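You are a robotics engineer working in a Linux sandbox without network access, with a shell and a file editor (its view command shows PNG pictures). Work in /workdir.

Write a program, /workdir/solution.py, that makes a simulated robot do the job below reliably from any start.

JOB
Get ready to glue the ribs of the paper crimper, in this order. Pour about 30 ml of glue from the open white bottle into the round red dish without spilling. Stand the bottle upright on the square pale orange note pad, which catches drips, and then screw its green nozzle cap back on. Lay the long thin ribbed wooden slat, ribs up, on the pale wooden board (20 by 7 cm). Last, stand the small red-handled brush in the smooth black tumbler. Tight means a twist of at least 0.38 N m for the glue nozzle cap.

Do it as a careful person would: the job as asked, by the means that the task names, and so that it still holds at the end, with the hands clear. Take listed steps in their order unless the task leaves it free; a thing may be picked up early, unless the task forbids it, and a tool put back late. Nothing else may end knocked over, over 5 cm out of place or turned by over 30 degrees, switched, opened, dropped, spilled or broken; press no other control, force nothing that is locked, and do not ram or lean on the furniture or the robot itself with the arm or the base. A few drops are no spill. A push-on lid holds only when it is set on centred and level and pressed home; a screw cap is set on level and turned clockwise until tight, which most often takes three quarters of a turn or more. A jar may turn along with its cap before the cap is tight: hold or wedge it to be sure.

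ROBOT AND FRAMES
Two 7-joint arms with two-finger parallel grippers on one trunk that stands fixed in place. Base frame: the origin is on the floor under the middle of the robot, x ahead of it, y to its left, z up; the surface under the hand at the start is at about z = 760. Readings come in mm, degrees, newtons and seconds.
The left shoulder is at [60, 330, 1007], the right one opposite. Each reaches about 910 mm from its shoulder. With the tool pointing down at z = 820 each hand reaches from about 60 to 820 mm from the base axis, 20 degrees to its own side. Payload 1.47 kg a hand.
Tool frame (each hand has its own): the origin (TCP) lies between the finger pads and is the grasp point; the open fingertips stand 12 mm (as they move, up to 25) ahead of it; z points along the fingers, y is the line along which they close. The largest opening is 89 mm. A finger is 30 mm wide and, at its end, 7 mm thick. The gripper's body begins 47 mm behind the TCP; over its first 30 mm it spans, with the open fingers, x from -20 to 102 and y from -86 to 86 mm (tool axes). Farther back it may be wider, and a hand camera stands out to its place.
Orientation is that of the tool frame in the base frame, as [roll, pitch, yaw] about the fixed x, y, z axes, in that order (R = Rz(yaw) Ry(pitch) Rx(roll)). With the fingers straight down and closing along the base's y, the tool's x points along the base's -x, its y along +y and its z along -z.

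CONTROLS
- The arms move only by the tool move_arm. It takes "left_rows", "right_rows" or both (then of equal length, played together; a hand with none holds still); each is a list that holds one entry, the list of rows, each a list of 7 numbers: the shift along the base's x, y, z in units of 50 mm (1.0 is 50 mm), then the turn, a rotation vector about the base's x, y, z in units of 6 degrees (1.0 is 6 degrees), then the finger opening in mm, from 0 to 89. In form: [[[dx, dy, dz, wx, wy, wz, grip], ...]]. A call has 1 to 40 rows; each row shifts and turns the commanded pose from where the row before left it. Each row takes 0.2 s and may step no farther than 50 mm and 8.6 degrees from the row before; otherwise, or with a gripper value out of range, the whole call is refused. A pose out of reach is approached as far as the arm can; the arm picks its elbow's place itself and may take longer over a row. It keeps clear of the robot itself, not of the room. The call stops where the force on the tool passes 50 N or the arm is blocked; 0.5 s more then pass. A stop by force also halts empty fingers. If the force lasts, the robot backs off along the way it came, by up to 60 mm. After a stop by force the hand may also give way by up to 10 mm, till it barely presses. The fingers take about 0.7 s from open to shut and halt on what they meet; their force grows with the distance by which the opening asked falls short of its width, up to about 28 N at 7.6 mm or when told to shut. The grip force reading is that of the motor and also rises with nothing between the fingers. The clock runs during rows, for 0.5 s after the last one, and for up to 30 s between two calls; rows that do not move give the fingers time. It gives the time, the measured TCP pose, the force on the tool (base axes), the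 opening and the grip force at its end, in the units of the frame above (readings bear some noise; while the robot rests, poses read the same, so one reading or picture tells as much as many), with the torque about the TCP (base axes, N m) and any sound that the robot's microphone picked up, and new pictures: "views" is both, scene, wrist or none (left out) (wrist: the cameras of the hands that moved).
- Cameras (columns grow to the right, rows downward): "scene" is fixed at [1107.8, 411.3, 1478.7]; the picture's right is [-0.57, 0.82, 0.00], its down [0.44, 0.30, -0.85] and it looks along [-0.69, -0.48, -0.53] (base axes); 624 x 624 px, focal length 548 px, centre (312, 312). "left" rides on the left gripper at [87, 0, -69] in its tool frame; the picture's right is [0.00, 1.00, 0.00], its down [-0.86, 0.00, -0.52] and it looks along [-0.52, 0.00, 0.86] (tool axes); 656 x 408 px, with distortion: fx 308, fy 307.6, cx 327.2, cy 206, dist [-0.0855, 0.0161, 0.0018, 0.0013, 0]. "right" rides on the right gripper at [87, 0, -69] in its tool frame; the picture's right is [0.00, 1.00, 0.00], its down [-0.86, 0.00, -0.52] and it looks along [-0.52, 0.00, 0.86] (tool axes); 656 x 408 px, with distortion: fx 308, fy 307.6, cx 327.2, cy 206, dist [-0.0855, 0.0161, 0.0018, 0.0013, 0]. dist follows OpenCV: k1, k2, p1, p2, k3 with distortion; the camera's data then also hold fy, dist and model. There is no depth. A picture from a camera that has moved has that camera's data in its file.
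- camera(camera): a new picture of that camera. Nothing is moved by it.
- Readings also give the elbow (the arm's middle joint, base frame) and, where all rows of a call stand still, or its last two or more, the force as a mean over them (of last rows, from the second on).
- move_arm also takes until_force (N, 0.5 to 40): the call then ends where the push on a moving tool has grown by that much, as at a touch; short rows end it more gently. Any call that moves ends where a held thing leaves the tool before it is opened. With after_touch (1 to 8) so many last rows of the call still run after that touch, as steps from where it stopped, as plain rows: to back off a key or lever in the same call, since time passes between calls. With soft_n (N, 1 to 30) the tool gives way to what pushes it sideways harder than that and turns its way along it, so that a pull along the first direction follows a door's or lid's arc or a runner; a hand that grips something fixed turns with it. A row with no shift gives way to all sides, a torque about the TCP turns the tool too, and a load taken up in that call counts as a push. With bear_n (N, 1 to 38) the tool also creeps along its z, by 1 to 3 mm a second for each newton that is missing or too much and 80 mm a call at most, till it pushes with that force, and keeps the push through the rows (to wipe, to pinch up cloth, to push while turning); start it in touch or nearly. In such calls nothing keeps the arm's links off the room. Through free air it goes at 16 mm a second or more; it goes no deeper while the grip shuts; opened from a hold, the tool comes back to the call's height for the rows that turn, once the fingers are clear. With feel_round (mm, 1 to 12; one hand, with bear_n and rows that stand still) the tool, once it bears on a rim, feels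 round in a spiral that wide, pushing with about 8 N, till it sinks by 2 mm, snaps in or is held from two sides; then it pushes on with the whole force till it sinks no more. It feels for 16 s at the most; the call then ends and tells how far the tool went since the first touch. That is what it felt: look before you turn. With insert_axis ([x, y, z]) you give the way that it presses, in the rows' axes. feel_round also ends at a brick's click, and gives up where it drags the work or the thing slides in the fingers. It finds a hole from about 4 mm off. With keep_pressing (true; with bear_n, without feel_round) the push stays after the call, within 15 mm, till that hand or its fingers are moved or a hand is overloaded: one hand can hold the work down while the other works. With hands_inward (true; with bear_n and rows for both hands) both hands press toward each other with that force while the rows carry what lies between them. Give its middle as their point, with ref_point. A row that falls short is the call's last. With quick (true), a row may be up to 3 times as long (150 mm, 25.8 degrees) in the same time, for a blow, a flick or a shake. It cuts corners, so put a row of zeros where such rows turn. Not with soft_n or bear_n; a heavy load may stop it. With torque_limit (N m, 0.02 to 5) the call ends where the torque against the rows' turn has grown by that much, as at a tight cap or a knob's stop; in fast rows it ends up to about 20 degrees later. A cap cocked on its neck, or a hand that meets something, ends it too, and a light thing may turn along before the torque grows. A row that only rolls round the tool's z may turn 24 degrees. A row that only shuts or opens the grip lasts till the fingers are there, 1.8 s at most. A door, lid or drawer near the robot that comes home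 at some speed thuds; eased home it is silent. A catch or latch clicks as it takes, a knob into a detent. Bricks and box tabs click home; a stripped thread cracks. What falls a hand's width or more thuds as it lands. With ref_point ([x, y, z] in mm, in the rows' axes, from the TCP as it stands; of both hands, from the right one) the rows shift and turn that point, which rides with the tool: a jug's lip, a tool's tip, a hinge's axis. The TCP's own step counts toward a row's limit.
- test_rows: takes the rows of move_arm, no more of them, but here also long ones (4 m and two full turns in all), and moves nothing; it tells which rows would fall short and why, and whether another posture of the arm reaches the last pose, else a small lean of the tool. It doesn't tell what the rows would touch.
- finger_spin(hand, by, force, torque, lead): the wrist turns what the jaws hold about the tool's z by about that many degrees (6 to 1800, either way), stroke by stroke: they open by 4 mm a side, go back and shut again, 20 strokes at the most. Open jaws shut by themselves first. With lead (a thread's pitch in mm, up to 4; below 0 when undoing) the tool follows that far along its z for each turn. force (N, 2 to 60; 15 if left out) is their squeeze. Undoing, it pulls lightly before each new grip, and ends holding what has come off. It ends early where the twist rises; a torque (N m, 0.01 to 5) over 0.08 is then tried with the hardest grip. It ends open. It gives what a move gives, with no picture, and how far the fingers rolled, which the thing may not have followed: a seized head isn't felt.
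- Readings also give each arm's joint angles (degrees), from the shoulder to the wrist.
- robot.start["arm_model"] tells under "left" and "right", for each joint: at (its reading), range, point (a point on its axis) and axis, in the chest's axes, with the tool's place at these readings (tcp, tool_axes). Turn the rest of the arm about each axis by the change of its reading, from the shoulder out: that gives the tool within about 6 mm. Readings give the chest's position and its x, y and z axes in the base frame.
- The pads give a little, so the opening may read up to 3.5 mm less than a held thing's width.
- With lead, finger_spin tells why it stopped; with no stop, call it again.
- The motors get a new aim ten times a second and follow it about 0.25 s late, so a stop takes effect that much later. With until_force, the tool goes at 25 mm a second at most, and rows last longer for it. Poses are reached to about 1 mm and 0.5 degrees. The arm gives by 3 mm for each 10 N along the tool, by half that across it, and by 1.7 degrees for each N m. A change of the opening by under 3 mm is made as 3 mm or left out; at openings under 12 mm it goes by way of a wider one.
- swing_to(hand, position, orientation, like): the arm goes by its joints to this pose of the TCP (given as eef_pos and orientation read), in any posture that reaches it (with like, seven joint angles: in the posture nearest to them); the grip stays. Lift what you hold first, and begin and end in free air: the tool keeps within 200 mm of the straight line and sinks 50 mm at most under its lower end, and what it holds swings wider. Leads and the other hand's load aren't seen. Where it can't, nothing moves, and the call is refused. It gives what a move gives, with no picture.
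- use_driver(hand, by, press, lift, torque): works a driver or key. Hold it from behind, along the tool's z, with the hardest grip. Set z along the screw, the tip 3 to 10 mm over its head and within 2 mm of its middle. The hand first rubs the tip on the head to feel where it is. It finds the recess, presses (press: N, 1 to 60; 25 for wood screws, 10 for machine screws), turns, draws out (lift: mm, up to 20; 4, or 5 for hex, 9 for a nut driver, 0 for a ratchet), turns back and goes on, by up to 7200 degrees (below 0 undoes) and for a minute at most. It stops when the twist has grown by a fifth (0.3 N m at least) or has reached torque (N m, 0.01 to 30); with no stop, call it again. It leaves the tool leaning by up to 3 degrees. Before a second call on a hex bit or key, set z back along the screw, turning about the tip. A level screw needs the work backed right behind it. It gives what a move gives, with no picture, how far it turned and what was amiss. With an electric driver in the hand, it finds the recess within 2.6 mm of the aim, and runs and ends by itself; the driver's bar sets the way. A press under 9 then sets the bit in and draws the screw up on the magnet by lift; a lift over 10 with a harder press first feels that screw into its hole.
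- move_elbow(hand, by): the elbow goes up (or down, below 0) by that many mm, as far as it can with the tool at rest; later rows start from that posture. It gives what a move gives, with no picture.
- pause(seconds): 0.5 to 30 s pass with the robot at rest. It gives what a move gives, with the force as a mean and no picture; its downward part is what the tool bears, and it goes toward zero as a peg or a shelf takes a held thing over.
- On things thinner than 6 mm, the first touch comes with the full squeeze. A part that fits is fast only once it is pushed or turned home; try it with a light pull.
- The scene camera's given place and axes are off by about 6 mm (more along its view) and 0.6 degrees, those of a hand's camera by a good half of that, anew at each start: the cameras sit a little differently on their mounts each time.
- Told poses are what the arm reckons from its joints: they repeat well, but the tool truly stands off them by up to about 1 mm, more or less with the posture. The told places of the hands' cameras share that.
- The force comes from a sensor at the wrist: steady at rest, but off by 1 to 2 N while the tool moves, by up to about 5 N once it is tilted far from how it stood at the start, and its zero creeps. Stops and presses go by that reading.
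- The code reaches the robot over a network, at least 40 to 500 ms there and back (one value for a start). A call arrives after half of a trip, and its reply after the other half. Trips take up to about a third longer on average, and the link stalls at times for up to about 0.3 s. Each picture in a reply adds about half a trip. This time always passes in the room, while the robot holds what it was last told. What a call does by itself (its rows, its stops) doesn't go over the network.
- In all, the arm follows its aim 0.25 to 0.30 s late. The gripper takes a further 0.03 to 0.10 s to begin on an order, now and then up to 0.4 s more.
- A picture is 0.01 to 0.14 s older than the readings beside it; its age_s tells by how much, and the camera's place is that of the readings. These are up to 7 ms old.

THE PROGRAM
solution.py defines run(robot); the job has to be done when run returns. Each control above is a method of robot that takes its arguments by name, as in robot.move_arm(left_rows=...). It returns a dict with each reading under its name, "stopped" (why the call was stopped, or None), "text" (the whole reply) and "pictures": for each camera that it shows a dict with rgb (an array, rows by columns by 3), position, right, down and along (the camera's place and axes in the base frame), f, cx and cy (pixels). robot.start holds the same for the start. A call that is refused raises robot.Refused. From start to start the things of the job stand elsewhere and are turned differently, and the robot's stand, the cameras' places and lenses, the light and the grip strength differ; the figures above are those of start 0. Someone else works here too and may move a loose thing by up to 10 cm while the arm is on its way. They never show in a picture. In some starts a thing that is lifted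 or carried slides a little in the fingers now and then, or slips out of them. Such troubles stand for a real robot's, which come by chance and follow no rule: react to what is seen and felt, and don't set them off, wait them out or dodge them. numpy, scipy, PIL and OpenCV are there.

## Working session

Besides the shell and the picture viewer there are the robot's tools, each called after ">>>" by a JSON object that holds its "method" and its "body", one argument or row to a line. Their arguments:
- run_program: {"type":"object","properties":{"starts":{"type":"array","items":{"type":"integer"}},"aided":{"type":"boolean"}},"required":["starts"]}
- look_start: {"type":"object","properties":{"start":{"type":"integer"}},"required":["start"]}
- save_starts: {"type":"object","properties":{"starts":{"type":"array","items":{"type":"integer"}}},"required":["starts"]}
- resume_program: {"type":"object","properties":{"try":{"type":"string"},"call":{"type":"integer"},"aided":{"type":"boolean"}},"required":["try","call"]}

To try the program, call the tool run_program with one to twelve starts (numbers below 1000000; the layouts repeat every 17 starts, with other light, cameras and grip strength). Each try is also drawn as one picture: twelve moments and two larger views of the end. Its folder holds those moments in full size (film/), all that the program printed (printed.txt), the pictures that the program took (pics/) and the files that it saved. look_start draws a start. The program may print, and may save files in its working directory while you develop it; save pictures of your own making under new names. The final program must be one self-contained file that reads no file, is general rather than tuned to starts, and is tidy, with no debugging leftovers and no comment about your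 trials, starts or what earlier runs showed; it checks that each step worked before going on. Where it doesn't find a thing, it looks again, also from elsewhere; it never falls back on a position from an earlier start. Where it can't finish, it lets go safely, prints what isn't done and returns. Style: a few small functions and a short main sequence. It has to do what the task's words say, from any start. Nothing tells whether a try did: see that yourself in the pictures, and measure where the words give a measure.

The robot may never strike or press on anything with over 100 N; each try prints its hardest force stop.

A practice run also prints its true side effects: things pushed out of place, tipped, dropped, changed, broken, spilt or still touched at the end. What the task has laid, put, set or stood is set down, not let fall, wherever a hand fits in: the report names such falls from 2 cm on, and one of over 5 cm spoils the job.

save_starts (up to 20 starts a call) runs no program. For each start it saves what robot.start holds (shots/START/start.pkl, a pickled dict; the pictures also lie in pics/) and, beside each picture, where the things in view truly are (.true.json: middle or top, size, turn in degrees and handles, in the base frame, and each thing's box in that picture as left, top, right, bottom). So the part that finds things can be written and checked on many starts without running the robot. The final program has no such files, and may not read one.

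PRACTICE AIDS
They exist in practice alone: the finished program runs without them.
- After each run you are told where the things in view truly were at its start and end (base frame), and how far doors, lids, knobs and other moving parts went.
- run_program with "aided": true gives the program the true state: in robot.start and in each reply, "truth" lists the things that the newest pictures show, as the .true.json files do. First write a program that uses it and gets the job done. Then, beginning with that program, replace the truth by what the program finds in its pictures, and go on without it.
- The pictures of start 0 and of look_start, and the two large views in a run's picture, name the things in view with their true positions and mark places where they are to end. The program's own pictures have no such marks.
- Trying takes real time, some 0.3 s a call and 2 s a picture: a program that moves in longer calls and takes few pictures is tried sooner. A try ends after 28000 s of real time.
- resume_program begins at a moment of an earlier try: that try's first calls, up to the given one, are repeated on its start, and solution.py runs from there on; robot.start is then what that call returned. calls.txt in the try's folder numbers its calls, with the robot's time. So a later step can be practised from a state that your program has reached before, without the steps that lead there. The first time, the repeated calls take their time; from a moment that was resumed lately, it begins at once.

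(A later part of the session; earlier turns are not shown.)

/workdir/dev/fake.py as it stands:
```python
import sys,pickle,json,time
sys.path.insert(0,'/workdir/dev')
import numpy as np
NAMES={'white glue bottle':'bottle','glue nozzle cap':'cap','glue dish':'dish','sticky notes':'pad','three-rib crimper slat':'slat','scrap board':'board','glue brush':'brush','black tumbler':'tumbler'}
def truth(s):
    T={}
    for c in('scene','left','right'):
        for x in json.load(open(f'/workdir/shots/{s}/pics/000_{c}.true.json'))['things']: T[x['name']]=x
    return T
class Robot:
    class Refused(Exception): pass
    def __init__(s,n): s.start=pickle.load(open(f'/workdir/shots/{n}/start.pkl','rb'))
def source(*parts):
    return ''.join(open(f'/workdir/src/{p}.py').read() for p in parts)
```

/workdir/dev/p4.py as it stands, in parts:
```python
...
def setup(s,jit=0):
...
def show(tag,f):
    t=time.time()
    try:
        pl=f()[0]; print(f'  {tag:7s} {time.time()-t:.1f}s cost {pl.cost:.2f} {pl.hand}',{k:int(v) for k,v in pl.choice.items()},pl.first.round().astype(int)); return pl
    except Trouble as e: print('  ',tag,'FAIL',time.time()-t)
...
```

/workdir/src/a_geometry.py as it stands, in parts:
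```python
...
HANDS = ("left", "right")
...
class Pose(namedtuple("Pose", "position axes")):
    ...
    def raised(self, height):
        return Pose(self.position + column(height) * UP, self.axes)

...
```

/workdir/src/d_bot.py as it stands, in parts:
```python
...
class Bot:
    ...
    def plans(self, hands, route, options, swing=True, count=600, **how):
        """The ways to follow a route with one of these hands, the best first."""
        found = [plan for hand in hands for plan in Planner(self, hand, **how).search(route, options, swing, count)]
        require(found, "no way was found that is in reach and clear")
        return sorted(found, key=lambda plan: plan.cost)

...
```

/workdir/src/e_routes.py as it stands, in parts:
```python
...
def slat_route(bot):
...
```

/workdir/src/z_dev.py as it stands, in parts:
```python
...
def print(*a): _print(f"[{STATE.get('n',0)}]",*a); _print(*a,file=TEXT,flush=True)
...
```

```bash
cd /workdir && cat src/c_vision.py src/e_routes.py
```

```text
# ---------------------------------------------------------------- seeing

FEATURES = ("green", "red", "black", "white", "orange", "pale", "brown")
MARGIN = 30
AREA = ((210, 830), (-470, 470))


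def ramp(value, start, end):
    return ((value - start) / (end - start)).clip(0, 1)


def tones(rgb, blur):
    """Brightness, redness and blueness on a log scale, so that their contrasts do not depend on the light."""
    r, g, b = cv2.split(np.log(cv2.GaussianBlur(rgb, (0, 0), blur) + 12))
    return (r + g + b) / 3, r - g, b - g


def features(rgb, blur):
    """For each of the FEATURES a picture in which 1 is a clear contrast, and one of where the colour fits."""
    light, red, blue = tones(rgb, blur)
    return [(2.5 * ramp(red, 0.1, -0.4) * ramp(blue, 0.1, -0.1) * ramp(light, 2.9, 3.2), 1),
            (2.5 * ramp(red, 0.15, 0.7), 1),
            (3 * ramp(light, 5.0, 3.2) * ramp(abs(red), 0.5, 0.25), 1),
            (3 * blue + 2 * light - 8 * red, ramp(blue, -0.75, -0.55) * ramp(abs(red), 0.32, 0.22) * ramp(light, 4.2, 4.6)),
            (7 * (light + blue), ramp(abs(red - 0.26), 0.16, 0.1) * ramp(abs(blue + 0.42), 0.25, 0.15) * ramp(light, 4.2, 4.6)),
            (7 * (light + blue), ramp(abs(red - 0.11), 0.14, 0.1) * ramp(abs(blue + 0.45), 0.25, 0.15) * ramp(light, 4.2, 4.6)),
            (12 * red - 3 * light, ramp(abs(red - 0.22), 0.17, 0.1) * ramp(abs(blue + 0.58), 0.3, 0.18) * ramp(light, 4.2, 4.5))]


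def fingertip(opening):
    return 25.5 - 13.5 * (opening / OPEN) ** 2.5


class View:
    """An undistorted picture and its camera. What the fingers hide, and all beyond the frame, reads as NaN."""

    def __init__(self, picture, position, tool=None, opening=OPEN):
        height, width = picture["rgb"].shape[:2]
        lens = np.array([[picture["f"], 0, picture["cx"]], [0, picture.get("fy", picture["f"]), picture["cy"]], [0, 0, 1]])
        wider = lens + [[0, 0, MARGIN], [0, 0, MARGIN], [0, 0, 0]]
        maps = cv2.initUndistortRectifyMap(lens, np.array(picture.get("dist", [0.0] * 5)), None, wider,
                                           (width + 2 * MARGIN, height + 2 * MARGIN), cv2.CV_32FC1)
        self.rgb = cv2.remap(picture["rgb"].astype(np.float32), *maps, cv2.INTER_LINEAR, borderMode=cv2.BORDER_REPLICATE)
        self.position, self.focal = np.array(position), picture["f"]
        self.matrix = wider @ np.array([picture[axis] for axis in ("right", "down", "along")])
        hidden = ((maps[0] < 0) | (maps[0] > width - 1) | (maps[1] < 0) | (maps[1] > height - 1)).astype(np.uint8)
        for side in (1, -1) if tool else ():
            tip = fingertip(opening) + 1
            corners = np.array([(x, side * (opening / 2 + y), tip + z) for x in (-16, 16)
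                                for y, z in ((0, 0), (9, 0), (0, -70), (17, -33), (60, -80))])
            outline = self.project(tool.place(corners))
            cv2.fillConvexPoly(hidden, cv2.convexHull(outline.astype(np.int32)), 1)
        hidden[[0, -1]] = 1
        self.veil, self.stacks = np.where(hidden, np.nan, 0).astype(np.float32), {}

    def project(self, points):
        rays = (points - self.position) @ self.matrix.T
        return (rays[..., :2] / rays[..., 2:].clip(1e-3)).clip(-5000, 5000).astype(np.float32)

    def read(self, image, points):
        """What an image of this view shows at the points (rows by columns by 3)."""
        return cv2.remap(image + self.veil, self.project(points), None, cv2.INTER_LINEAR, borderValue=np.nan)

    def contrasts(self, model, positions, axes, spread):
        """For each pose and edge of a model, from -1 to 1, how clearly the edge shows; NaN where it is hidden."""
        blur = 0.7 if spread < 2.5 else 1.8
        if blur not in self.stacks:
            layers = [(image + self.veil, np.broadcast_to(np.float32(fits), image.shape)) for image, fits in features(self.rgb, blur)]
            self.stacks[blur] = [np.vstack(images) for images in zip(*layers)]
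        eyes = turned(np.swapaxes(axes, -1, -2), self.position - positions)
        front, back = (eyes @ normal.T > (model.point * normal).sum(1) for normal in (model.front, model.back))
        shown = np.flatnonzero((front != back).any(0))
        if not len(shown):
            return np.zeros((len(positions), 0))
        part, rows = Model(*(field[shown] for field in model)), len(self.veil)
        cameras = np.concatenate([self.matrix @ axes, ((positions - self.position) @ self.matrix.T)[..., None]], 2)

        def read(stack, offset):
            points = np.c_[part.point + column(offset) * part.outward, np.ones(len(shown))].astype(np.float32)
            u, v, depth = (cameras[:, i].astype(np.float32) @ points.T for i in range(3))
            depth = depth.clip(1e-3)
            v = (v / depth).clip(0, rows - 1) + np.float32(part.feature * rows)
            return cv2.remap(self.stacks[blur][stack], (u / depth).clip(-2, 5000), v, cv2.INTER_LINEAR, borderValue=np.nan)

        inward, outward = np.minimum(part.room, spread + 1.2 * length(eyes).mean() / self.focal).T
        contrast = np.tanh(read(0, -inward) - read(0, outward))
        return np.where((front != back)[:, shown], np.minimum(contrast, 1.2 * read(1, -inward) - 0.2), np.nan)


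# ---------------------------------------------------------------- models

Model = namedtuple("Model", "point outward front back room feature")
Model.__doc__ = """Points on edges. One shows where just one of its two faces (front, back: their normals) is
turned to the camera. Its feature is then higher inside than outside, within the room that it has on either side."""


def edges(feature, point, outward, front=UP, back=0 * UP, room=(9, 9)):
    point = np.reshape(point, (-1, 3)).astype(float)
    vectors = [np.broadcast_to(vector, point.shape) for vector in (outward, front, back)]
    return Model(point, *vectors, np.tile(room, (len(point), 1)), np.full(len(point), FEATURES.index(feature)))


def join(*models):
    return Model(*(np.concatenate(parts) for parts in zip(*models)))


def line(feature, start, end, count, outward, **how):
    return edges(feature, np.linspace(start, end, count), outward, **how)


def oval(reach, z, count=24, offset=0):
    """Points round an ellipse with these half axes, and its normals."""
    around = level((np.arange(count) + offset) * 360 / count)
    a, b = np.broadcast_to(reach, 2)
    normals = around * [b, a, 0]
    return around * [a, b, 0] + z * UP, normals / column(length(normals))


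def box(a, b, z):
    """Points round a rectangle with these half sides, and its normals."""
    sides = [(level(turn), level(turn + 90), *((a, b) if turn % 180 == 0 else (b, a))) for turn in (0, 90, 180, 270)]
    places = [(far * normal + along * across + z * UP, normal) for normal, across, far, half in sides
              for along in np.linspace(3 - half, half - 3, int(half / 12) + 7)]
    return tuple(np.array(places).transpose(1, 0, 2))


def crease(feature, section, below, above, **how):
    """The outline where two faces meet all round; below and above are the elevations of their normals."""
    points, normals = section
    front, back = (np.cos(angle) * normals + np.sin(angle) * UP for angle in np.radians([below, above]))
    return edges(feature, points, normals, front, back, **how)


def flanks(feature, reaches, heights, **how):
    """The outline at the sides of a round body whose half axes change evenly between two heights."""
    parts = []
    for share in np.linspace(0.2, 0.8, 2 + int(np.ptp(heights) / 30)):
        reach, z = (np.multiply(pair[0], 1 - share) + np.multiply(pair[1], share) for pair in (reaches, heights))
        slope = (np.mean(reaches[0]) - np.mean(reaches[1])) / np.ptp(heights)
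        parts.append(edges(feature, *oval(reach, z), *(oval(reach, z, offset=half)[1] + slope * UP for half in (-0.5, 0.5)), **how))
    return join(*parts)


def drum(feature, radius, low, high, **how):
    return join(crease(feature, oval(radius, low), -90, 0, **how), crease(feature, oval(radius, high), 0, 90, **how),
                flanks(feature, (radius, radius), (low, high), **how))


def mirrored(feature, start, end, count, outward=(0, 1, 0), **how):
    """A straight edge and its mirror image at the other side of y = 0."""
    return join(*(line(feature, flip * start, flip * end, count, flip * outward, **how) for flip in np.array([[1, 1, 1], [1, -1, 1]])))


def border(feature, section, outward):
    """The near half of a line round a body, at which its colour ends."""
    return edges(feature, section[0], outward, section[1] - 0.3 * UP, room=(6, 9))


def hoop(feature, outer, inner, low, high):
    """A flat ring round a neck that hides its far part."""
    points, normals = oval(outer, (low + high) / 2)
    how = {"front": normals + UP, "room": ((outer - inner) / 2, 9)}
    rise = (high - low) / 2 * UP
    return join(edges(feature, points - rise / 2, normals - 0.3 * UP, **how), edges(feature, points * [inner / outer, inner / outer, 1] + rise / 2, 0.3 * UP - normals, **how))


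BODY = (29, 20)
RING = hoop("green", 15.2, 11.5, 108, 110.5)
MODELS = {
    "bottle": join(RING, border("green", oval(BODY, 54), -UP), border("green", oval(BODY, 69), UP),
                   crease("white", oval(BODY, 2), -90, 0), crease("white", oval(BODY, 77), 0, 20),
                   flanks("white", (BODY, BODY), (0, 53)), flanks("white", (BODY, (17.5, 12)), (74, 106))),
    "cap": join(drum("green", 14.5, 0, 15.5), flanks("green", (4.3, 1.3), (26, 46), room=(2, 9)), border("green", oval(1.3, 46, 6), UP)),
    "dish": join(crease("red", oval(42, 1), -90, 0), flanks("red", (41, 45.5), (0, 46)), edges("white", *oval(42.5, 46.5)),
                 edges("red", *oval(45.5, 46), room=(1.5, 9))),
    "pad": edges("orange", *box(38, 38, 10)),
    "tumbler": join(crease("black", oval(36.3, 125, 36), 0, 90), flanks("black", (34, 36.3), (50, 125))),
    "board": edges("pale", *box(100, 30, 12)),
    "slat": join(mirrored("brown", (-120, 7.8, 4), (120, 7.8, 4), 16, room=(1.5, 9)),
                 mirrored("brown", (-112, 1.5, 4), (112, 1.5, 4), 8, room=(1.5, 1.7)),
                 mirrored("brown", (-105, 4.8, 4), (105, 4.8, 4), 10, (0, -1, 0), room=(1.5, 1.7)),
                 *(line("brown", (end * 124, -6.3, 4), (end * 124, 6.3, 4), 3, (end, 0, 0)) for end in (1, -1))),
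    "upturned slat": edges("pale", *box(146, 10, 5)),
    "brush": join(mirrored("red", (-78, 2.9, 4), (-40, 4.8, 5), 4, room=(3, 9)), mirrored("red", (-28, 5, 5), (28, 4.3, 5), 5, room=(3, 9)),
                  *(line("red", (x, -1.5, 6), (x, 1.5, 6), 3, (np.sign(x), 0, 0)) for x in (-82, 33)),
                  *(line("white", (x, -4, 8), (x, 4, 8), 3, (np.sign(x - 47), 0, 0)) for x in (33, 61))),
}
YAWS = {"bottle": (180, 45), "pad": (90, 10), "board": (180, 6), "slat": (180, 4), "upturned slat": (180, 4), "brush": (360, 8)}
RIM = join(edges("white", *oval(42.5, 46.5, 72), room=(1.5, 1.5)), edges("red", *oval(45.5, 46, 72), room=(1.2, 9)))
FINGER_MODEL = join(*(mirrored("black", start, end, 8, outward, front=[1, 0, 0], room=(2, 9)) for start, end, outward in (
    ((15, 45.5, 9.7), (15, 50.5, 9.7), (0.7, 0, 0.7)), ((12.5, 44.4, 9.7), (-11.5, 44.4, 9.7), (0, -0.7, 0.7)),
    ((-14.6, 44.4, 7), (-14.6, 44.4, -17), (-0.7, -0.7, 0)), ((15, 51.4, 8), (15, 51.4, -5), (0.7, 0.7, 0)))))


# ---------------------------------------------------------------- fitting

Fit = namedtuple("Fit", "pose score count")
DOUBT = 20


def match(views, model, positions, axes, spread):
    """How well a model shows at each of these poses (1 is perfect, 0 not at all), and by how many points."""
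    total, count = np.zeros(len(positions)), np.zeros(len(positions))
    for view in views:
        off_centre = abs(view.project(positions) - np.divide(view.veil.shape[::-1], 2))
        near = np.flatnonzero((off_centre < (450, 320)).all(1) | (len(positions) < 999))
        for i in np.array_split(near, len(near) // 2000 + 1) if len(near) else ():
            contrasts = view.contrasts(model, positions[i], axes[i], spread)
            total[i] += np.nansum(contrasts, 1)
            count[i] += np.isfinite(contrasts).sum(1)
    return total / (count + DOUBT), count


def refine(views, model, pose, reach, rounds=9, count=160):
    """The best pose near this one; reach is how far to look, in shifts along and turns about the model's axes."""
    def poses(steps):
        return pose @ Pose(steps[:, :3], turn_matrix(steps[:, 3:]))

    reach, cloud = np.array(reach, float), RANDOM.normal(0, 0.5, (5 * count, 6))
    for spread in np.geomspace(np.clip(reach[:3].max() / 2, 1, 4), 0.3, rounds):
        score = match(views, model, *poses(cloud * reach), spread)[0] - 0.01 * (cloud ** 2).sum(1)
        best = cloud[np.argsort(-score)[:12]]
        cloud = best[RANDOM.integers(6, size=count)] + RANDOM.normal(0, 0.2, (count, 12)) @ (best - best.mean(0))
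        cloud += RANDOM.normal(0, 0.01, cloud.shape)
    positions, axes = poses(best[:5].mean(0, keepdims=True) * reach)
    return Fit(Pose(positions[0], axes[0]), *(value[0] for value in match(views, model, positions, axes, 0.8)))


def polish(views, model, pose, turn):
    """Cameras disagree by a few mm, so each view gets a fit of its own, and these are pooled."""
    fits = [refine([view], model, pose, (4, 4, 0, 0, 0, turn), 6) for view in views]
    evidence = np.array([fit.score * (fit.count + DOUBT) for fit in fits])
    weights, count = evidence.clip(0.01) ** 2, sum(fit.count for fit in fits)
    position = np.average([fit.pose.position for fit in fits], 0, weights)
    axes = Rotation.from_matrix([fit.pose.axes for fit in fits]).mean(weights).as_matrix()
    return Fit(Pose(position, axes), evidence.sum() / (count + DOUBT), count)


def find(views, name, area=AREA, z=TABLE):
    """The best fit of a thing that stands or lies in its usual way within an area."""
    model, (period, step) = MODELS[name], YAWS.get(name, (0, 0))
    bold = Model(*(field[model.room[:, 1] > 4] for field in model))
    grids = np.meshgrid(np.arange(*area[0], 7.0), np.arange(*area[1], 7.0), [z], np.arange(0, period, step) if step else [0])
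    guesses = np.stack(grids, -1).reshape(-1, 4)
    for part, spread, keep in ((Model(*(field[::3] for field in bold)), 4, 6000), (bold, 4, 1000), (model, 2, 1000)):
        guesses = guesses + RANDOM.uniform(-0.5, 0.5, guesses.shape) * [7, 7, 0, step]
        score = match(views, part, guesses[:, :3], upright(guesses[:, 3]), spread)[0]
        best = guesses[np.argsort(-score)[:min(keep, len(score) // 10)]]
        guesses = np.repeat(best, 8, 0)
    fits = []
    while len(best) and len(fits) < 4:
        fit = refine(views, model, Pose(best[0, :3], upright(best[0, 3])), (np.ptp(model.point[:, 0]) / 8 + 4, 8, 0, 0, 0, step))
        fits.append(polish(views, model, fit.pose, step / 3) if len(views) > 1 else fit)
        same = (abs((best[:, :3] - fit.pose.position) @ fit.pose.axes) < model.point.max(0) + 5).all(1)
        best = best[1:][~(same & (level(best[:, 3]) @ fit.pose.axes[:, 0] > 0.9 if period > 180 else same))[1:]]
    return max(fits, key=lambda fit: fit.score)


DISH_RADIUS, DISH_FLOOR, PUDDLE_DEPTH = 38.0, 9.3, 5.0


def glue_amount(view, dish):
    """The ml of glue in the dish, by its bright edge, which first spreads over the floor and then climbs the wall."""
    way = np.arange(6, DISH_RADIUS + 16, 0.2)
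    radius, depth = np.minimum(way, DISH_RADIUS), PUDDLE_DEPTH + (way - DISH_RADIUS).clip(0)
    around = level(bearing(dish.position - view.position) + np.r_[-50:-13, 14:51])
    shore = dish.position + column(DISH_FLOOR + depth) * UP + radius[:, None] * around[:, None]
    light = view.read(tones(view.rgb, 0.7)[0], shore)
    drop = np.nan_to_num(light[:, :-10] - light[:, 10:])
    edge, strength = np.argmax(drop, 1) + 5, drop.max(1)
    return np.median(np.where(strength > 0.1, np.pi * radius[edge] ** 2 * depth[edge] / 1000, 0))


# ---------------------------------------------------------------- other things on the table

CELL, CORNER, CELLS = 7.0, np.array([120.0, -700.0, TABLE]), (120, 200, 30)


def clutter_distance(views, posts):
    """A function that gives the distance of points from things that stand up from the table, save the posts.

    A place is taken if no view sees bare table through it, and two see something where another sees table."""
    places = CORNER + CELL * np.stack(np.indices(CELLS), -1)
    strange = []
    for view in views:
        light, red, blue = tones(view.rgb, 1.2)
        wood, glare = (abs(red - 0.16) < 0.19) & (blue < -0.2) & (light > 4.0), (light > 5.35) & (abs(red) < 0.15)
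        strange.append(np.float32(~wood & ~glare))
    bare = ndimage.binary_erosion(np.any([view.read(image, places[:, :, 0]) == 0 for view, image in zip(views, strange)], 0))
    taken = np.zeros(CELLS, bool)
    for k in range(3, 22):
        seen = np.array([view.read(image, places[:, :, k]) for view, image in zip(views, strange)])
        grounds = [view.position + (places[:, :, k] - view.position) / (1 - k * CELL / (view.position[2] - TABLE)) for view in views]
        behind = np.array([ndimage.map_coordinates(bare, ((ground - CORNER) / CELL)[..., :2].transpose(2, 0, 1), order=0) for ground in grounds])
        possible = ~(seen < 0.5).any(0) & (seen > 0.5).any(0) & (post_gap(places[:, :, 0], posts) > 25)
        sure = ndimage.binary_opening(possible & (((seen > 0.5) & behind).sum(0) >= 2), np.ones((2, 2)))
        taken[:, :, :k + 1] |= ndimage.binary_dilation(sure, np.ones((3, 3)), 16, possible)[..., None]
    field = CELL * (ndimage.distance_transform_edt(~taken) - 0.5) if taken.any() else np.full(CELLS, 999.0)
    return lambda points: ndimage.map_coordinates(field, np.moveaxis((points - CORNER) / CELL, -1, 0), order=1, cval=999.0)


# ---------------------------------------------------------------- routes
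# Each gives a function from free choices (numbers, or arrays of them) to a Route, and the values of those choices.

HEADINGS = np.arange(-180, 180, 10)
CAMERA = Pose(np.array([87.0, 0, -69]), turn_matrix(-31 * LEFT))
BOTTLE_HEIGHTS, BOTTLE_REACH = [0, 72, 108, 109, 126], [29, 29, 13, 15, 11.5]
NECK_TOP, CAP_SEAT = 126, 114
PAD_TOP, BOARD_TOP, TUMBLER_FLOOR, BRUSH_END = 10, 12, 5, 82.5
SAFE_TILT = 55
APPROACH = 100


def approach(pose, back=APPROACH):
    """The poses that lead from high above, and then along the fingers, to a grasp."""
    before = pose.back(back)
    return [Pose(before.position.clip((0, -999, HOVER), (620, 999, 9999)), pose.axes), before, pose]


def hold_of(bot, name, grasp):
    """Where a thing is, and the tool's pose in its frame: this one, unless it is held already."""
    return bot.where(name), bot.held[name].grasp if name in bot.held else grasp


def transfer(bot, name, grasp, height, path, back, dislike):
    """Takes a thing unless it is held, lifts it, carries it along a path and leaves it at the end."""
    source, grasp = hold_of(bot, name, grasp)
    carry = [pose @ grasp for pose in [source.at(bot.things[name].position[2] + height)] + path]
    return Route([] if name in bot.held else approach(source @ grasp), carry, approach(carry[-1], back)[1::-1], grasp, dislike)


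def pouring(dish, heading, tilt, skew):
    """The pose of the bottle with its lip over the dish's middle, as low as the dish's rim and the table allow."""
    heights = np.arange(NECK_TOP + 1)
    bulge = np.interp(heights, BOTTLE_HEIGHTS, BOTTLE_REACH) - BOTTLE_REACH[-1]
    sine, cosine = np.sin(np.radians(tilt)), np.cos(np.radians(tilt))
    behind, below = (NECK_TOP - heights) * sine - bulge * cosine, (NECK_TOP - heights) * cosine + bulge * sine
    lip = Pose(np.max(np.clip(109 - behind, 25, 58) + below) * UP, turn_matrix(tilt * LEFT))
    return dish.facing(heading) @ lip @ Pose(-np.array([BOTTLE_REACH[-1], 0, NECK_TOP]), upright(-skew))


def bottle_route(bot, by_dish):
    """Takes the bottle across its flat sides, and carries it to the pad, straight or by way of the dish."""
    def route(side, skew, pitch, spout, stand):
        source, grasp = hold_of(bot, "bottle", Pose(56 * UP, attitude(side + skew, pitch)))
        goal, path, heading = bot.things["pad"].raised(PAD_TOP).facing(stand - grasp.heading), [], (source @ grasp).heading
        if by_dish:
            path = [pouring(bot.things["dish"], spout, tilt, grasp.heading) for tilt in (0, SAFE_TILT, SAFE_TILT, 80, 105)]
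            path[:2] = path[0].at(TABLE + 150), path[1].raised(40)
            path += path[2::-1]
        turns = abs(wrap(spout - heading)) + abs(wrap(stand - spout)) if by_dish else abs(wrap(stand - heading))
        return transfer(bot, "bottle", grasp, 150, path + [goal.at(TABLE + 150), goal], 70,
                        (skew / 20) ** 2 + abs(pitch - 25) / 30 + turns / 600)
    return route, {"side": [0, 180], "skew": np.arange(-30, 31, 5), "pitch": [20, 25, 30, 35], "spout": HEADINGS, "stand": HEADINGS}


def hold_route(bot, sides=(0, 180)):
    """Holds the standing bottle low and by the fingertips, which leaves room above it for the other hand."""
    def route(side, skew, pitch):
        bottle, grasp = bot.things["bottle"], Pose(np.array([-10, 0, 52]), attitude(0 * pitch, pitch))
        return Route(approach(bottle.facing(bottle.yaw + side + skew) @ grasp), dislike=(skew / 12) ** 2 + abs(pitch - 15) / 3)
    return route, {"side": sides, "skew": np.arange(-30, 31, 5), "pitch": [12, 15, 18]}


CAP_GRASP = Pose(26.5 * UP, attitude(0, 90))


def cap_route(bot):
    def route(heading):
        return transfer(bot, "cap", Pose(0 * UP, upright(heading)) @ CAP_GRASP, 200, [], 0, 0)
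    return route, {"heading": HEADINGS}


def screw_route(bot, hold):
    """Comes down on the neck and makes a stroke, with the camera away from the holding hand's or straight over it."""
    def route(side):
        seat, heading = bot.things["bottle"].raised(CAP_SEAT), hold.heading + side
        return Route(approach(seat.facing(heading + 45) @ CAP_GRASP) + [seat.facing(heading - 45) @ CAP_GRASP])
    return route, {"side": [0, 180]}


SLAT_CHOICES = {"side": [0, 180], "along": np.arange(-80, 81, 10), "lean": [0, 0, 0, -3, 3, -6, 6, -12, 12], "end": [0, 180],
                "height": [30, 60, 100, 150, 190]}


def slat_grasp(side, along, lean):
    """The fingertips reach to the table and pinch the slat's edges."""
    return Pose(column(along) * AHEAD + 24.5 * UP, attitude(side, 90 + lean))


def slat_route(bot):
    def route(side, along, lean, end, height, slide):
        board = bot.things["board"]
        goal = board.facing(board.yaw + end) @ Pose(column(slide) * AHEAD + BOARD_TOP * UP, np.eye(3))
        return transfer(bot, "slat", slat_grasp(side, along, lean), height, [goal.at(TABLE + height), goal], 40,
                        (along / 60) ** 2 + abs(lean) / 3 + (slide / 15) ** 2 + height / 100)
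    return route, {**SLAT_CHOICES, "slide": [0, 0, 0, -10, 10, -20, 20]}


def offer_route(bot):
    """Takes the upturned slat and holds it level across the robot's front."""
    def route(side, along, lean, end, height, out):
        goal = Pose(column(out) * AHEAD + HOVER * UP, upright(90 + end))
        return transfer(bot, "upturned slat", slat_grasp(side, along, lean), height, [goal], 40, (along / 25) ** 2 + abs(lean) / 3)
    return route, {**SLAT_CHOICES, "out": [400, 450, 500]}


def roll_route(bot, hand):
    """Comes to the offered slat's end, with the fingers over and under it, rolls half a turn and leaves."""
    end = Pose(bot.where("upturned slat").raised(2.5).position, attitude(-90 * bot.arms[hand].sign, 0)).back(130)

    def route(way):
        rolls = [end @ Pose(0 * UP, upright(way * angle)) for angle in (90, 0, -90)]
        return Route(approach(rolls[0]) + rolls[1:] + [rolls[2].back(APPROACH)])
    return route, {"way": [1, -1]}


def brush_route(bot):
    """Takes the brush by its metal band and stands it up with the bristles on top."""
    def route(side, lean, heading):
        grasp = Pose(np.array([42, 0, 5]), attitude(side, 90 + np.where(side, -lean, lean))).back(20)
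        goal = Pose(bot.things["tumbler"].position + (TUMBLER_FLOOR + BRUSH_END) * UP, attitude(heading, 0))
        goal = goal @ Pose(-5 * UP, np.eye(3))
        return transfer(bot, "brush", grasp, 260, [goal.raised(150), goal], 50, abs(lean - 10) / 15)
    return route, {"side": [0, 180], "lean": [0, 5, 10, 15, 20, 25], "heading": HEADINGS}


def lookout_route(bot, hand, point):
    """Points a camera at a place, with a line of sight past the other arm and the tall things."""
    centres, radii = bot.hull(other_hand(hand))

    def route(heading, pitch, distance):
        eye = Pose(point, attitude(heading, pitch)).back(column(distance))
        sight = eye.place(np.linspace(0, distance - 90, 12, axis=-1)[..., None] * UP)
        gap = np.minimum(ball_gap(sight, np.zeros(12), centres, radii), post_gap(sight, bot.posts(POSTS)).min(-1))
        return Route([eye @ CAMERA.inverse()], dislike=6 * lack(gap.clip(-20), 45) + distance / 400)
    return route, {"heading": HEADINGS, "pitch": [40, 50, 60], "distance": [330, 400, 470, 540, 610]}
```

```bash
cd /workdir && cat src/z_dev.py dev/p4.py dev/r.py b.sh
```

```text
# ================= development logging
import pickle, sys, time, traceback
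NAMES={'white glue bottle':'bottle','glue nozzle cap':'cap','glue dish':'dish','sticky notes':'pad','three-rib crimper slat':'slat','scrap board':'board','glue brush':'brush','black tumbler':'tumbler'}
LOG=[]; TRUTH={}; STATE={}
def _note(rep):
    t=rep.get('truth')
    if t:
        for x in (t['things'] if isinstance(t,dict) else t): TRUTH[NAMES.get(x['name'],x['name'])]=dict(x,when=len(LOG))
def _stack(depth=2):
    f=sys._getframe(depth); out=[]
    while f and f.f_code.co_name not in('attempt','_run','run'):
        if f.f_code.co_name[0] not in '_<': out.append(f.f_code.co_name)
        f=f.f_back
    return '/'.join(out[::-1])
def _r(x,n=1): return np.round(np.asarray(x,float),n).tolist()
TEXT=open('log.txt','w'); _print=print
def say(*a): _print(f"[{STATE.get('n',0):3d} t={STATE['bot'].reading['time']:6.1f}]",*a,file=TEXT,flush=True)
def print(*a): _print(f"[{STATE.get('n',0)}]",*a); _print(*a,file=TEXT,flush=True)
_call,_view,_refine,_find,_amount,_plans,_run=Bot.call,Bot.view,refine,find,glue_amount,Bot.plans,run
def _logged_call(self,control,**a):
    STATE['bot']=self; self.reading.pop('truth',None)
    try: _call(self,control,**a)
    except Trouble as e: STATE['n']=STATE.get('n',0)+1; say('REFUSED',_stack(),e); raise
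    STATE['n']=STATE.get('n',0)+1; r=self.reading; _note(r)
    if control=='camera': return
    h=a.get('hand') or ('left' if 'left_rows' in a else 'right')
    extra=[l for l in r['text'].split('\n') if l and not l.startswith(('left','right','time','chest','stopped','taken'))]
    where=_stack()
    if control=='swing_to':
        d=self.joints(h)-a['like']
        if abs(d).max()>8: say('POSTURE',where,h,_r(a['like'],0),'->',_r(self.joints(h),0))
    if r['stopped'] or extra or where.endswith('jaws') and not self.grip[h] or 'stroke' in where and a.get('bear_n') or a.get('bear_n'):
        say(where,h,r[h+'_eef_pos'],r[h+'_orientation'],'F',r[h+'_contact_force'],'T',r[h+'_torque'],'w',r[h+'_width'],(r['stopped'] or '').split('): ')[-1][:(200 if a.get('feel_round') else 32)],*extra)
def _logged_view(self,hand):
    v=_view(self,hand)
    LOG.append(dict(n=STATE['n'],tag=_stack(),hand=hand,position=v.position.copy(),tool=tuple(self.pose(hand)),width=self.width(hand),time=self.reading['time'],
        truth={k:dict(x) for k,x in TRUTH.items()},things={k:tuple(p) for k,p in self.things.items()},held={k:(x.hand,tuple(x.grasp)) for k,x in self.held.items()},fits=[]))
    return v
CENTRE={'bottle':63,'cap':23,'dish':23,'pad':5,'slat':2.5,'board':6,'brush':5,'tumbler':62.5,'upturned slat':2.5}
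def _err(name,pose):
    if name.split()[-1] not in TRUTH: return ''
    t=TRUTH[name.split()[-1]]; c=pose.place(np.array([[0,0,CENTRE[name]]]))[0]
    tilt=np.degrees(np.arccos(np.clip(pose.axes[2,2],-1,1)))
    return f"err {_r(c-t['centre'])} yaw {wrap(pose.yaw-t['yaw'],YAWS.get(name,(1e-3,))[0]):.0f} tilt {tilt:.0f}/{t['tilt']}"+(' (old)' if t['when']<len(LOG)-1 else '')
def _logged_refine(views,model,pose,reach,*a,**k):
    fit=_refine(views,model,pose,reach,*a,**k); caller=sys._getframe(1).f_code.co_name
    if caller not in('find','polish','view'):
        name=next((n for n,m in MODELS.items() if m is model),'dish' if model is RIM else 'bottle')
        d=pose.inverse()@fit.pose
        LOG[-1]['fits'].append((name,tuple(pose),tuple(fit.pose),fit.score,fit.count))
        if caller!='meter_out': say(_stack(),name,f'score {fit.score:.2f}/{fit.count:.0f} moved',_r(d.position),_r(turn_between(np.eye(3),d.axes),0),_err(name,fit.pose))
        else: STATE['rim']=f'rim {fit.score:.2f} {_r(fit.pose.position)}'
    return fit
def _logged_find(views,name,*a,**k):
    fit=_find(views,name,*a,**k); say('find',name,f'score {fit.score:.2f}/{fit.count:.0f}',_r(fit.pose.position,0),_r(fit.pose.yaw,0),_err(name,fit.pose)); return fit
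def _logged_amount(view,dish):
    a=_amount(view,dish); b=STATE['bot']; up=b.where('bottle').axes[2,2]
    say(f'glue {a:.1f} tilt {np.degrees(np.arccos(up)):.1f}',STATE.get('rim'),TRUTH.get('bottle',{}).get('tilt','')); return a
def _logged_plans(self,*a,**k):
    STATE['bot']=self; p=_plans(self,*a,**k); w=_stack()
    if 'go_to' not in w or p[0].cost>2: say(w,f'plan {p[0].cost:.1f}',p[0].hand,{n:int(v) for n,v in p[0].choice.items()},_r(p[0].first,0))
    return p
Bot.call,Bot.view,refine,find,glue_amount,Bot.plans=_logged_call,_logged_view,_logged_refine,_logged_find,_logged_amount,_logged_plans
ROUNDS=9
def run(robot):
    _note(robot.start)
    try: _run(robot)
    except Exception: print(traceback.format_exc())
    pickle.dump(LOG,open('log.pkl','wb'))
from fake import *
exec(source('a_geometry','b_planner','c_vision','d_bot','e_routes','f_steps'))
def put(b,h,joints,w=None):
    b.reading[h+'_joint angles']=joints; t=b.arms[h].forward(joints[None])[0]
    b.reading[h+'_eef_pos']=t.position[0]; b.reading[h+'_orientation']=Rotation.from_matrix(t.axes[0]).as_euler('xyz',degrees=True)
    if w: b.reading[h+'_width']=w
def walk(b,h,poses):
    j=b.joints(h)[None]
    for g in poses:
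        s=b.arms[h].forward(j)[0]; tr=turn_between(s.axes[0],g.axes)
        for k in np.linspace(0,1,14)[1:]:
            j,_=b.arms[h].follow(j,Pose(s.position+k*(g.position-s.position),(turn_matrix(k*tr)@s.axes[0])[None]),3)
    put(b,h,j[0])
def setup(s,jit=0):
    b=Bot(Robot(s)); T=truth(s)
    for k,n in NAMES.items():
        x=T[k]; b.things[n]=Pose(np.array([*x['centre'][:2],760.]),upright(x['yaw']))
    b.parked={}
    for h,sg in(('left',1),('right',-1)):
        pl=b.plans([h],lambda hd:Route([Pose(PARKING*[1,sg,1.],attitude(hd,90))]),{'hd':[0]},count=200)[0]
        put(b,h,pl.first); b.parked[h]=pl.first
    return b
def show(tag,f):
    t=time.time()
    try:
        pl=f()[0]; print(f'  {tag:7s} {time.time()-t:.1f}s cost {pl.cost:.2f} {pl.hand}',{k:int(v) for k,v in pl.choice.items()},pl.first.round().astype(int)); return pl
    except Trouble as e: print('  ',tag,'FAIL',time.time()-t)
def repark(b):
    b.held.clear()
    for h in HANDS: put(b,h,b.parked[h],OPEN)
def layout(s):
    b=setup(s); t=b.things; print(s)
    r,o=bottle_route(b,True); pl=show('bottle',lambda:b.plans(HANDS,r,o,handled='bottle',into='dish',count=1500))
    if pl:
        R=r(**pl.choice); h=pl.hand; put(b,h,pl.first,40); walk(b,h,R.take+R.carry[:-2]); b.held['bottle']=Held(h,R.grasp)
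        r,o=bottle_route(b,False); pl=show('stand',lambda:b.plans([h],r,o,swing=False,handled='bottle'))
    if pl:
        walk(b,h,r(**pl.choice).carry); g=other_hand(h)
        show('look',lambda:b.plans([g],*lookout_route(b,g,t['pad'].raised(10).position),count=400))
    t['bottle']=t['pad'].raised(10).facing(pl.choice['stand']-b.held['bottle'].grasp.heading if pl else 0); repark(b)
    r,o=hold_route(b); pl=show('hold',lambda:plan_holds(b))
    if pl:
        h=pl.hand; g=other_hand(h)
        show('cap',lambda:b.plans([g],*cap_route(b),opening=56,handled='cap'))
        put(b,h,pl.first,40); walk(b,h,r(**pl.choice).take)
        show('cap2',lambda:b.plans([g],*cap_route(b),opening=56,handled='cap'))
        t.pop('cap'); show('screw',lambda:b.plans([g],*screw_route(b,b.pose(h)),handled='bottle',opening=40,room=15))
    repark(b)
    show('slat',lambda:b.plans(HANDS,*slat_route(b),opening=36,handled='slat'))
    for d in(0,180):
        t['brush']=t['brush'].facing(t['brush'].yaw+d); r,o=brush_route(b); repark(b)
        pl=show('brush',lambda:b.plans(HANDS,r,o,opening=36,into='tumbler',handled='brush'))
        if pl:
            R=r(**pl.choice); h=pl.hand; put(b,h,pl.first,16); walk(b,h,R.take+R.carry); b.held['brush']=Held(h,R.grasp); g=other_hand(h)
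            show('look',lambda:b.plans([g],*lookout_route(b,g,t['tumbler'].raised(125).position),count=400))
if __name__=='__main__':
    for s in map(int,sys.argv[1:]): layout(s)
import sys,glob,pickle,time; sys.path.insert(0,'/workdir/dev')
from fake import source
from mont import mont
import cam
exec(source('a_geometry','b_planner','c_vision','d_bot','e_routes','f_steps'))
np.set_printoptions(precision=2,suppress=True,linewidth=170)
def load(run):
    d=glob.glob(f'/workdir/runs/{run}*')[0]; L=pickle.load(open(d+'/log.pkl','rb')); F=sorted(glob.glob(d+'/pics/*.png'))
    F=[f for f in F if not f.split('/')[-1].startswith('000_')]
    assert len(F)==len(L),(len(F),len(L))
    for e,f in zip(L,F): e['file']=f; e['tool']=Pose(*e['tool'])
    return L
def view(e): return View(cam.load(e['file'][:-4]),e['position'],e['tool'],e['width'])
def lab(e):
    im=cv2.imread(e['file']); cv2.putText(im,f"{e['n']} {e['tag'][-45:]} {e['hand']}",(4,18),0,0.6,(255,0,0),2); return im
def draw(v,items,size=None,text='',crop=True):
    im=v.rgb[:,:,::-1].clip(0,255).astype(np.uint8); im[np.isnan(v.veil)]//=2; im[np.isnan(v.veil),0]+=60; H,W=im.shape[:2]; P=[]
    for model,pose in items:
        eye=pose[1].T@(v.position-pose[0]); s=((eye-model.point)*model.front).sum(1)>0; b=((eye-model.point)*model.back).sum(1)>0
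        P.append(v.project(pose[0]+model.point[s!=b]@pose[1].T))
    px=np.vstack(P); ok=(px[:,0]>0)&(px[:,0]<W)&(px[:,1]>0)&(px[:,1]<H); size=size or 300
    if not ok.any(): return np.zeros((size,size,3),np.uint8)
    lo,hi=px[ok].min(0),px[ok].max(0); c=(lo+hi)/2; half=(hi-lo).max()/2+14; k=size/2/half
    out=cv2.warpAffine(im,np.array([[k,0,size/2-k*c[0]],[0,k,size/2-k*c[1]]]),(size,size),flags=cv2.INTER_CUBIC)
    for pts,col in zip(P,[(255,0,255),(0,0,255),(255,255,0)]):
        for p in pts: cv2.circle(out,tuple(((p-c)*k*16+size*8).astype(int)),22,col,-1,cv2.LINE_AA,4)
    cv2.putText(out,text,(3,14),0,0.45,(255,255,255),3);cv2.putText(out,text,(3,14),0,0.45,(0,0,0),1); return out
if __name__=='__main__':
    L=load(sys.argv[1]); pat=sys.argv[2].split(',')
    sel=[e for e in L if any((p.isdigit() and e['n']==int(p)) or (not p.isdigit() and p in e['tag']) for p in pat)]
    mont('/workdir/my/m.png',[lab(e) for e in sel],int(sys.argv[3]),float(sys.argv[4]))
#!/bin/bash
cd /workdir; ./build.sh a_geometry b_planner c_vision d_bot e_routes f_steps "$@"
```

```bash
cd /workdir/dev && export OMP_NUM_THREADS=1 OPENBLAS_NUM_THREADS=1 && cat > p8.py <<'EOF'
from p4 import *
for s in map(int,sys.argv[1:]):
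    b=setup(s); t=b.things; t['bottle']=t['pad'].raised(10); t.pop('cap')
    print(s,{k:(v.position[:2].round().astype(int).tolist(),int(v.yaw)) for k,v in t.items() if k in('slat','board','dish','tumbler','bottle')})
    show('slat',lambda:b.plans(HANDS,*slat_route(b),opening=36,handled='slat'))
EOF
(python p8.py 0 1 2 3 4 5 6 7 8 > /tmp/a.txt &  python p8.py 9 10 11 12 13 14 15 16 > /tmp/b.txt; wait); cat /tmp/a.txt /tmp/b.txt
```

```text
0 {'bottle': ([420, 133], 2), 'dish': ([281, 25], 44), 'slat': ([708, -301], 87), 'board': ([561, -150], -259), 'tumbler': ([413, 241], 23)}
  slat    1.8s cost 0.53 right {'side': 0, 'along': -10, 'lean': 0, 'end': 0, 'height': 30, 'slide': 0} [ 18  17 -19  89   6  75 -89]
1 {'bottle': ([358, 28], 13), 'dish': ([390, 359], -168), 'slat': ([626, -251], -100), 'board': ([460, -284], 17), 'tumbler': ([716, 84], 50)}
  slat    1.8s cost 0.60 right {'side': 0, 'along': 10, 'lean': 0, 'end': 0, 'height': 30, 'slide': 0} [  9  17  -2  88   1  75 107]
2 {'bottle': ([356, -150], -145), 'dish': ([310, 55], -45), 'slat': ([642, -54], -191), 'board': ([602, -236], 78), 'tumbler': ([510, 76], -185)}
  slat    1.3s cost 0.55 right {'side': 180, 'along': 0, 'lean': 0, 'end': 0, 'height': 30, 'slide': 0} [ 51  37 -40  66  23  85  26]
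3 {'bottle': ([455, 165], -6), 'dish': ([456, 304], -159), 'slat': ([731, -294], -100), 'board': ([610, -298], 89), 'tumbler': ([586, -121], -191)}
  slat    2.3s cost 3.57 right {'side': 180, 'along': 0, 'lean': 0, 'end': 180, 'height': 30, 'slide': 20} [  4  17  -1  89   0  75 -77]
4 {'bottle': ([348, 133], -125), 'dish': ([346, 260], -112), 'slat': ([641, -245], -90), 'board': ([508, -302], 61), 'tumbler': ([731, 127], -14)}
  slat    0.7s cost 0.56 right {'side': 0, 'along': 0, 'lean': 0, 'end': 180, 'height': 30, 'slide': 0} [ -4  18  15  87  -5  75 102]
5 {'bottle': ([458, 39], 85), 'dish': ([414, 291], -202), 'slat': ([701, 38], 90), 'board': ([527, -140], 85), 'tumbler': ([634, -48], -78)}
  slat    1.8s cost 4.61 left {'side': 180, 'along': 50, 'lean': 0, 'end': 0, 'height': 150, 'slide': 0} [ 22  28   2  72  -1  80 -66]
6 {'bottle': ([257, -21], -27), 'dish': ([401, 401], -158), 'slat': ([668, -90], 84), 'board': ([526, -296], -242), 'tumbler': ([556, 125], 1)}
  slat    1.9s cost 0.54 right {'side': 0, 'along': -10, 'lean': 0, 'end': 180, 'height': 30, 'slide': 0} [ 15  27  10  74  -5  79 -59]
7 {'bottle': ([370, -70], -21), 'dish': ([370, 119], -156), 'slat': ([785, -90], -166), 'board': ([594, -129], -89), 'tumbler': ([727, 94], 51)}
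  slat    0.9s cost 2.28 right {'side': 180, 'along': 80, 'lean': 0, 'end': 180, 'height': 30, 'slide': 0} [23 26 -3 75  1 79  7]
8 {'bottle': ([306, 88], -266), 'dish': ([463, 152], -92), 'slat': ([678, -273], -91), 'board': ([559, -381], -230), 'tumbler': ([720, 56], -123)}
  slat    1.3s cost 0.60 right {'side': 0, 'along': -10, 'lean': 0, 'end': 180, 'height': 30, 'slide': 0} [ 41  22 -42  87  15  76  88]
9 {'bottle': ([262, -58], -228), 'dish': ([432, 323], -102), 'slat': ([677, -117], -84), 'board': ([505, -159], 5), 'tumbler': ([557, 105], -227)}
  slat    1.2s cost 0.58 right {'side': 180, 'along': 0, 'lean': 0, 'end': 0, 'height': 30, 'slide': 0} [ -8  31  42  76 -20  81 -64]
10 {'bottle': ([302, 9], 29), 'dish': ([438, 88], -188), 'slat': ([695, -120], -8), 'board': ([531, -286], -132), 'tumbler': ([565, 100], -70)}
  slat    0.9s cost 0.54 right {'side': 0, 'along': 0, 'lean': 0, 'end': 180, 'height': 30, 'slide': 0} [19 25  2 77 -1 78 29]
11 {'bottle': ([407, -134], -55), 'dish': ([428, 214], -169), 'slat': ([672, -131], -99), 'board': ([546, -136], -255), 'tumbler': ([775, 176], -248)}
  slat    1.2s cost 0.54 right {'side': 180, 'along': 10, 'lean': 0, 'end': 180, 'height': 30, 'slide': 0} [ 18  23   1  79   0  77 -62]
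12 {'bottle': ([265, 144], -94), 'dish': ([411, 86], -187), 'slat': ([634, -108], -88), 'board': ([542, -325], -77), 'tumbler': ([566, 114], -65)}
  slat    0.9s cost 0.58 right {'side': 180, 'along': -10, 'lean': 0, 'end': 180, 'height': 30, 'slide': 0} [ 27  27  -6  74   3  79 -71]
13 {'bottle': ([400, 50], 90), 'dish': ([416, 204], 39), 'slat': ([668, -140], 84), 'board': ([541, -76], -119), 'tumbler': ([709, 72], -21)}
  slat    1.0s cost 0.55 right {'side': 0, 'along': -10, 'lean': 0, 'end': 180, 'height': 30, 'slide': 0} [ 29  23 -14  80   6  77 -70]
14 {'bottle': ([349, 40], -30), 'dish': ([410, 331], -155), 'slat': ([669, -172], -100), 'board': ([581, -327], -86), 'tumbler': ([651, 127], -93)}
  slat    1.0s cost 0.54 right {'side': 180, 'along': 10, 'lean': 0, 'end': 0, 'height': 30, 'slide': 0} [ 26  21 -14  83   5  76 -68]
15 {'bottle': ([490, 210], -238), 'dish': ([345, 28], -94), 'slat': ([725, -251], -265), 'board': ([650, -241], -267), 'tumbler': ([552, 11], 79)}
  slat    0.6s cost 0.59 right {'side': 180, 'along': 10, 'lean': 0, 'end': 180, 'height': 30, 'slide': 0} [13 18 -5 87  2 75 93]
16 {'bottle': ([442, 186], -23), 'dish': ([381, 357], -230), 'slat': ([651, -223], -261), 'board': ([528, -243], -251), 'tumbler': ([578, 127], -180)}
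  slat    0.5s cost 0.56 right {'side': 0, 'along': -10, 'lean': 0, 'end': 180, 'height': 30, 'slide': 0} [ 22  19 -15  86   5  75 -92]
```

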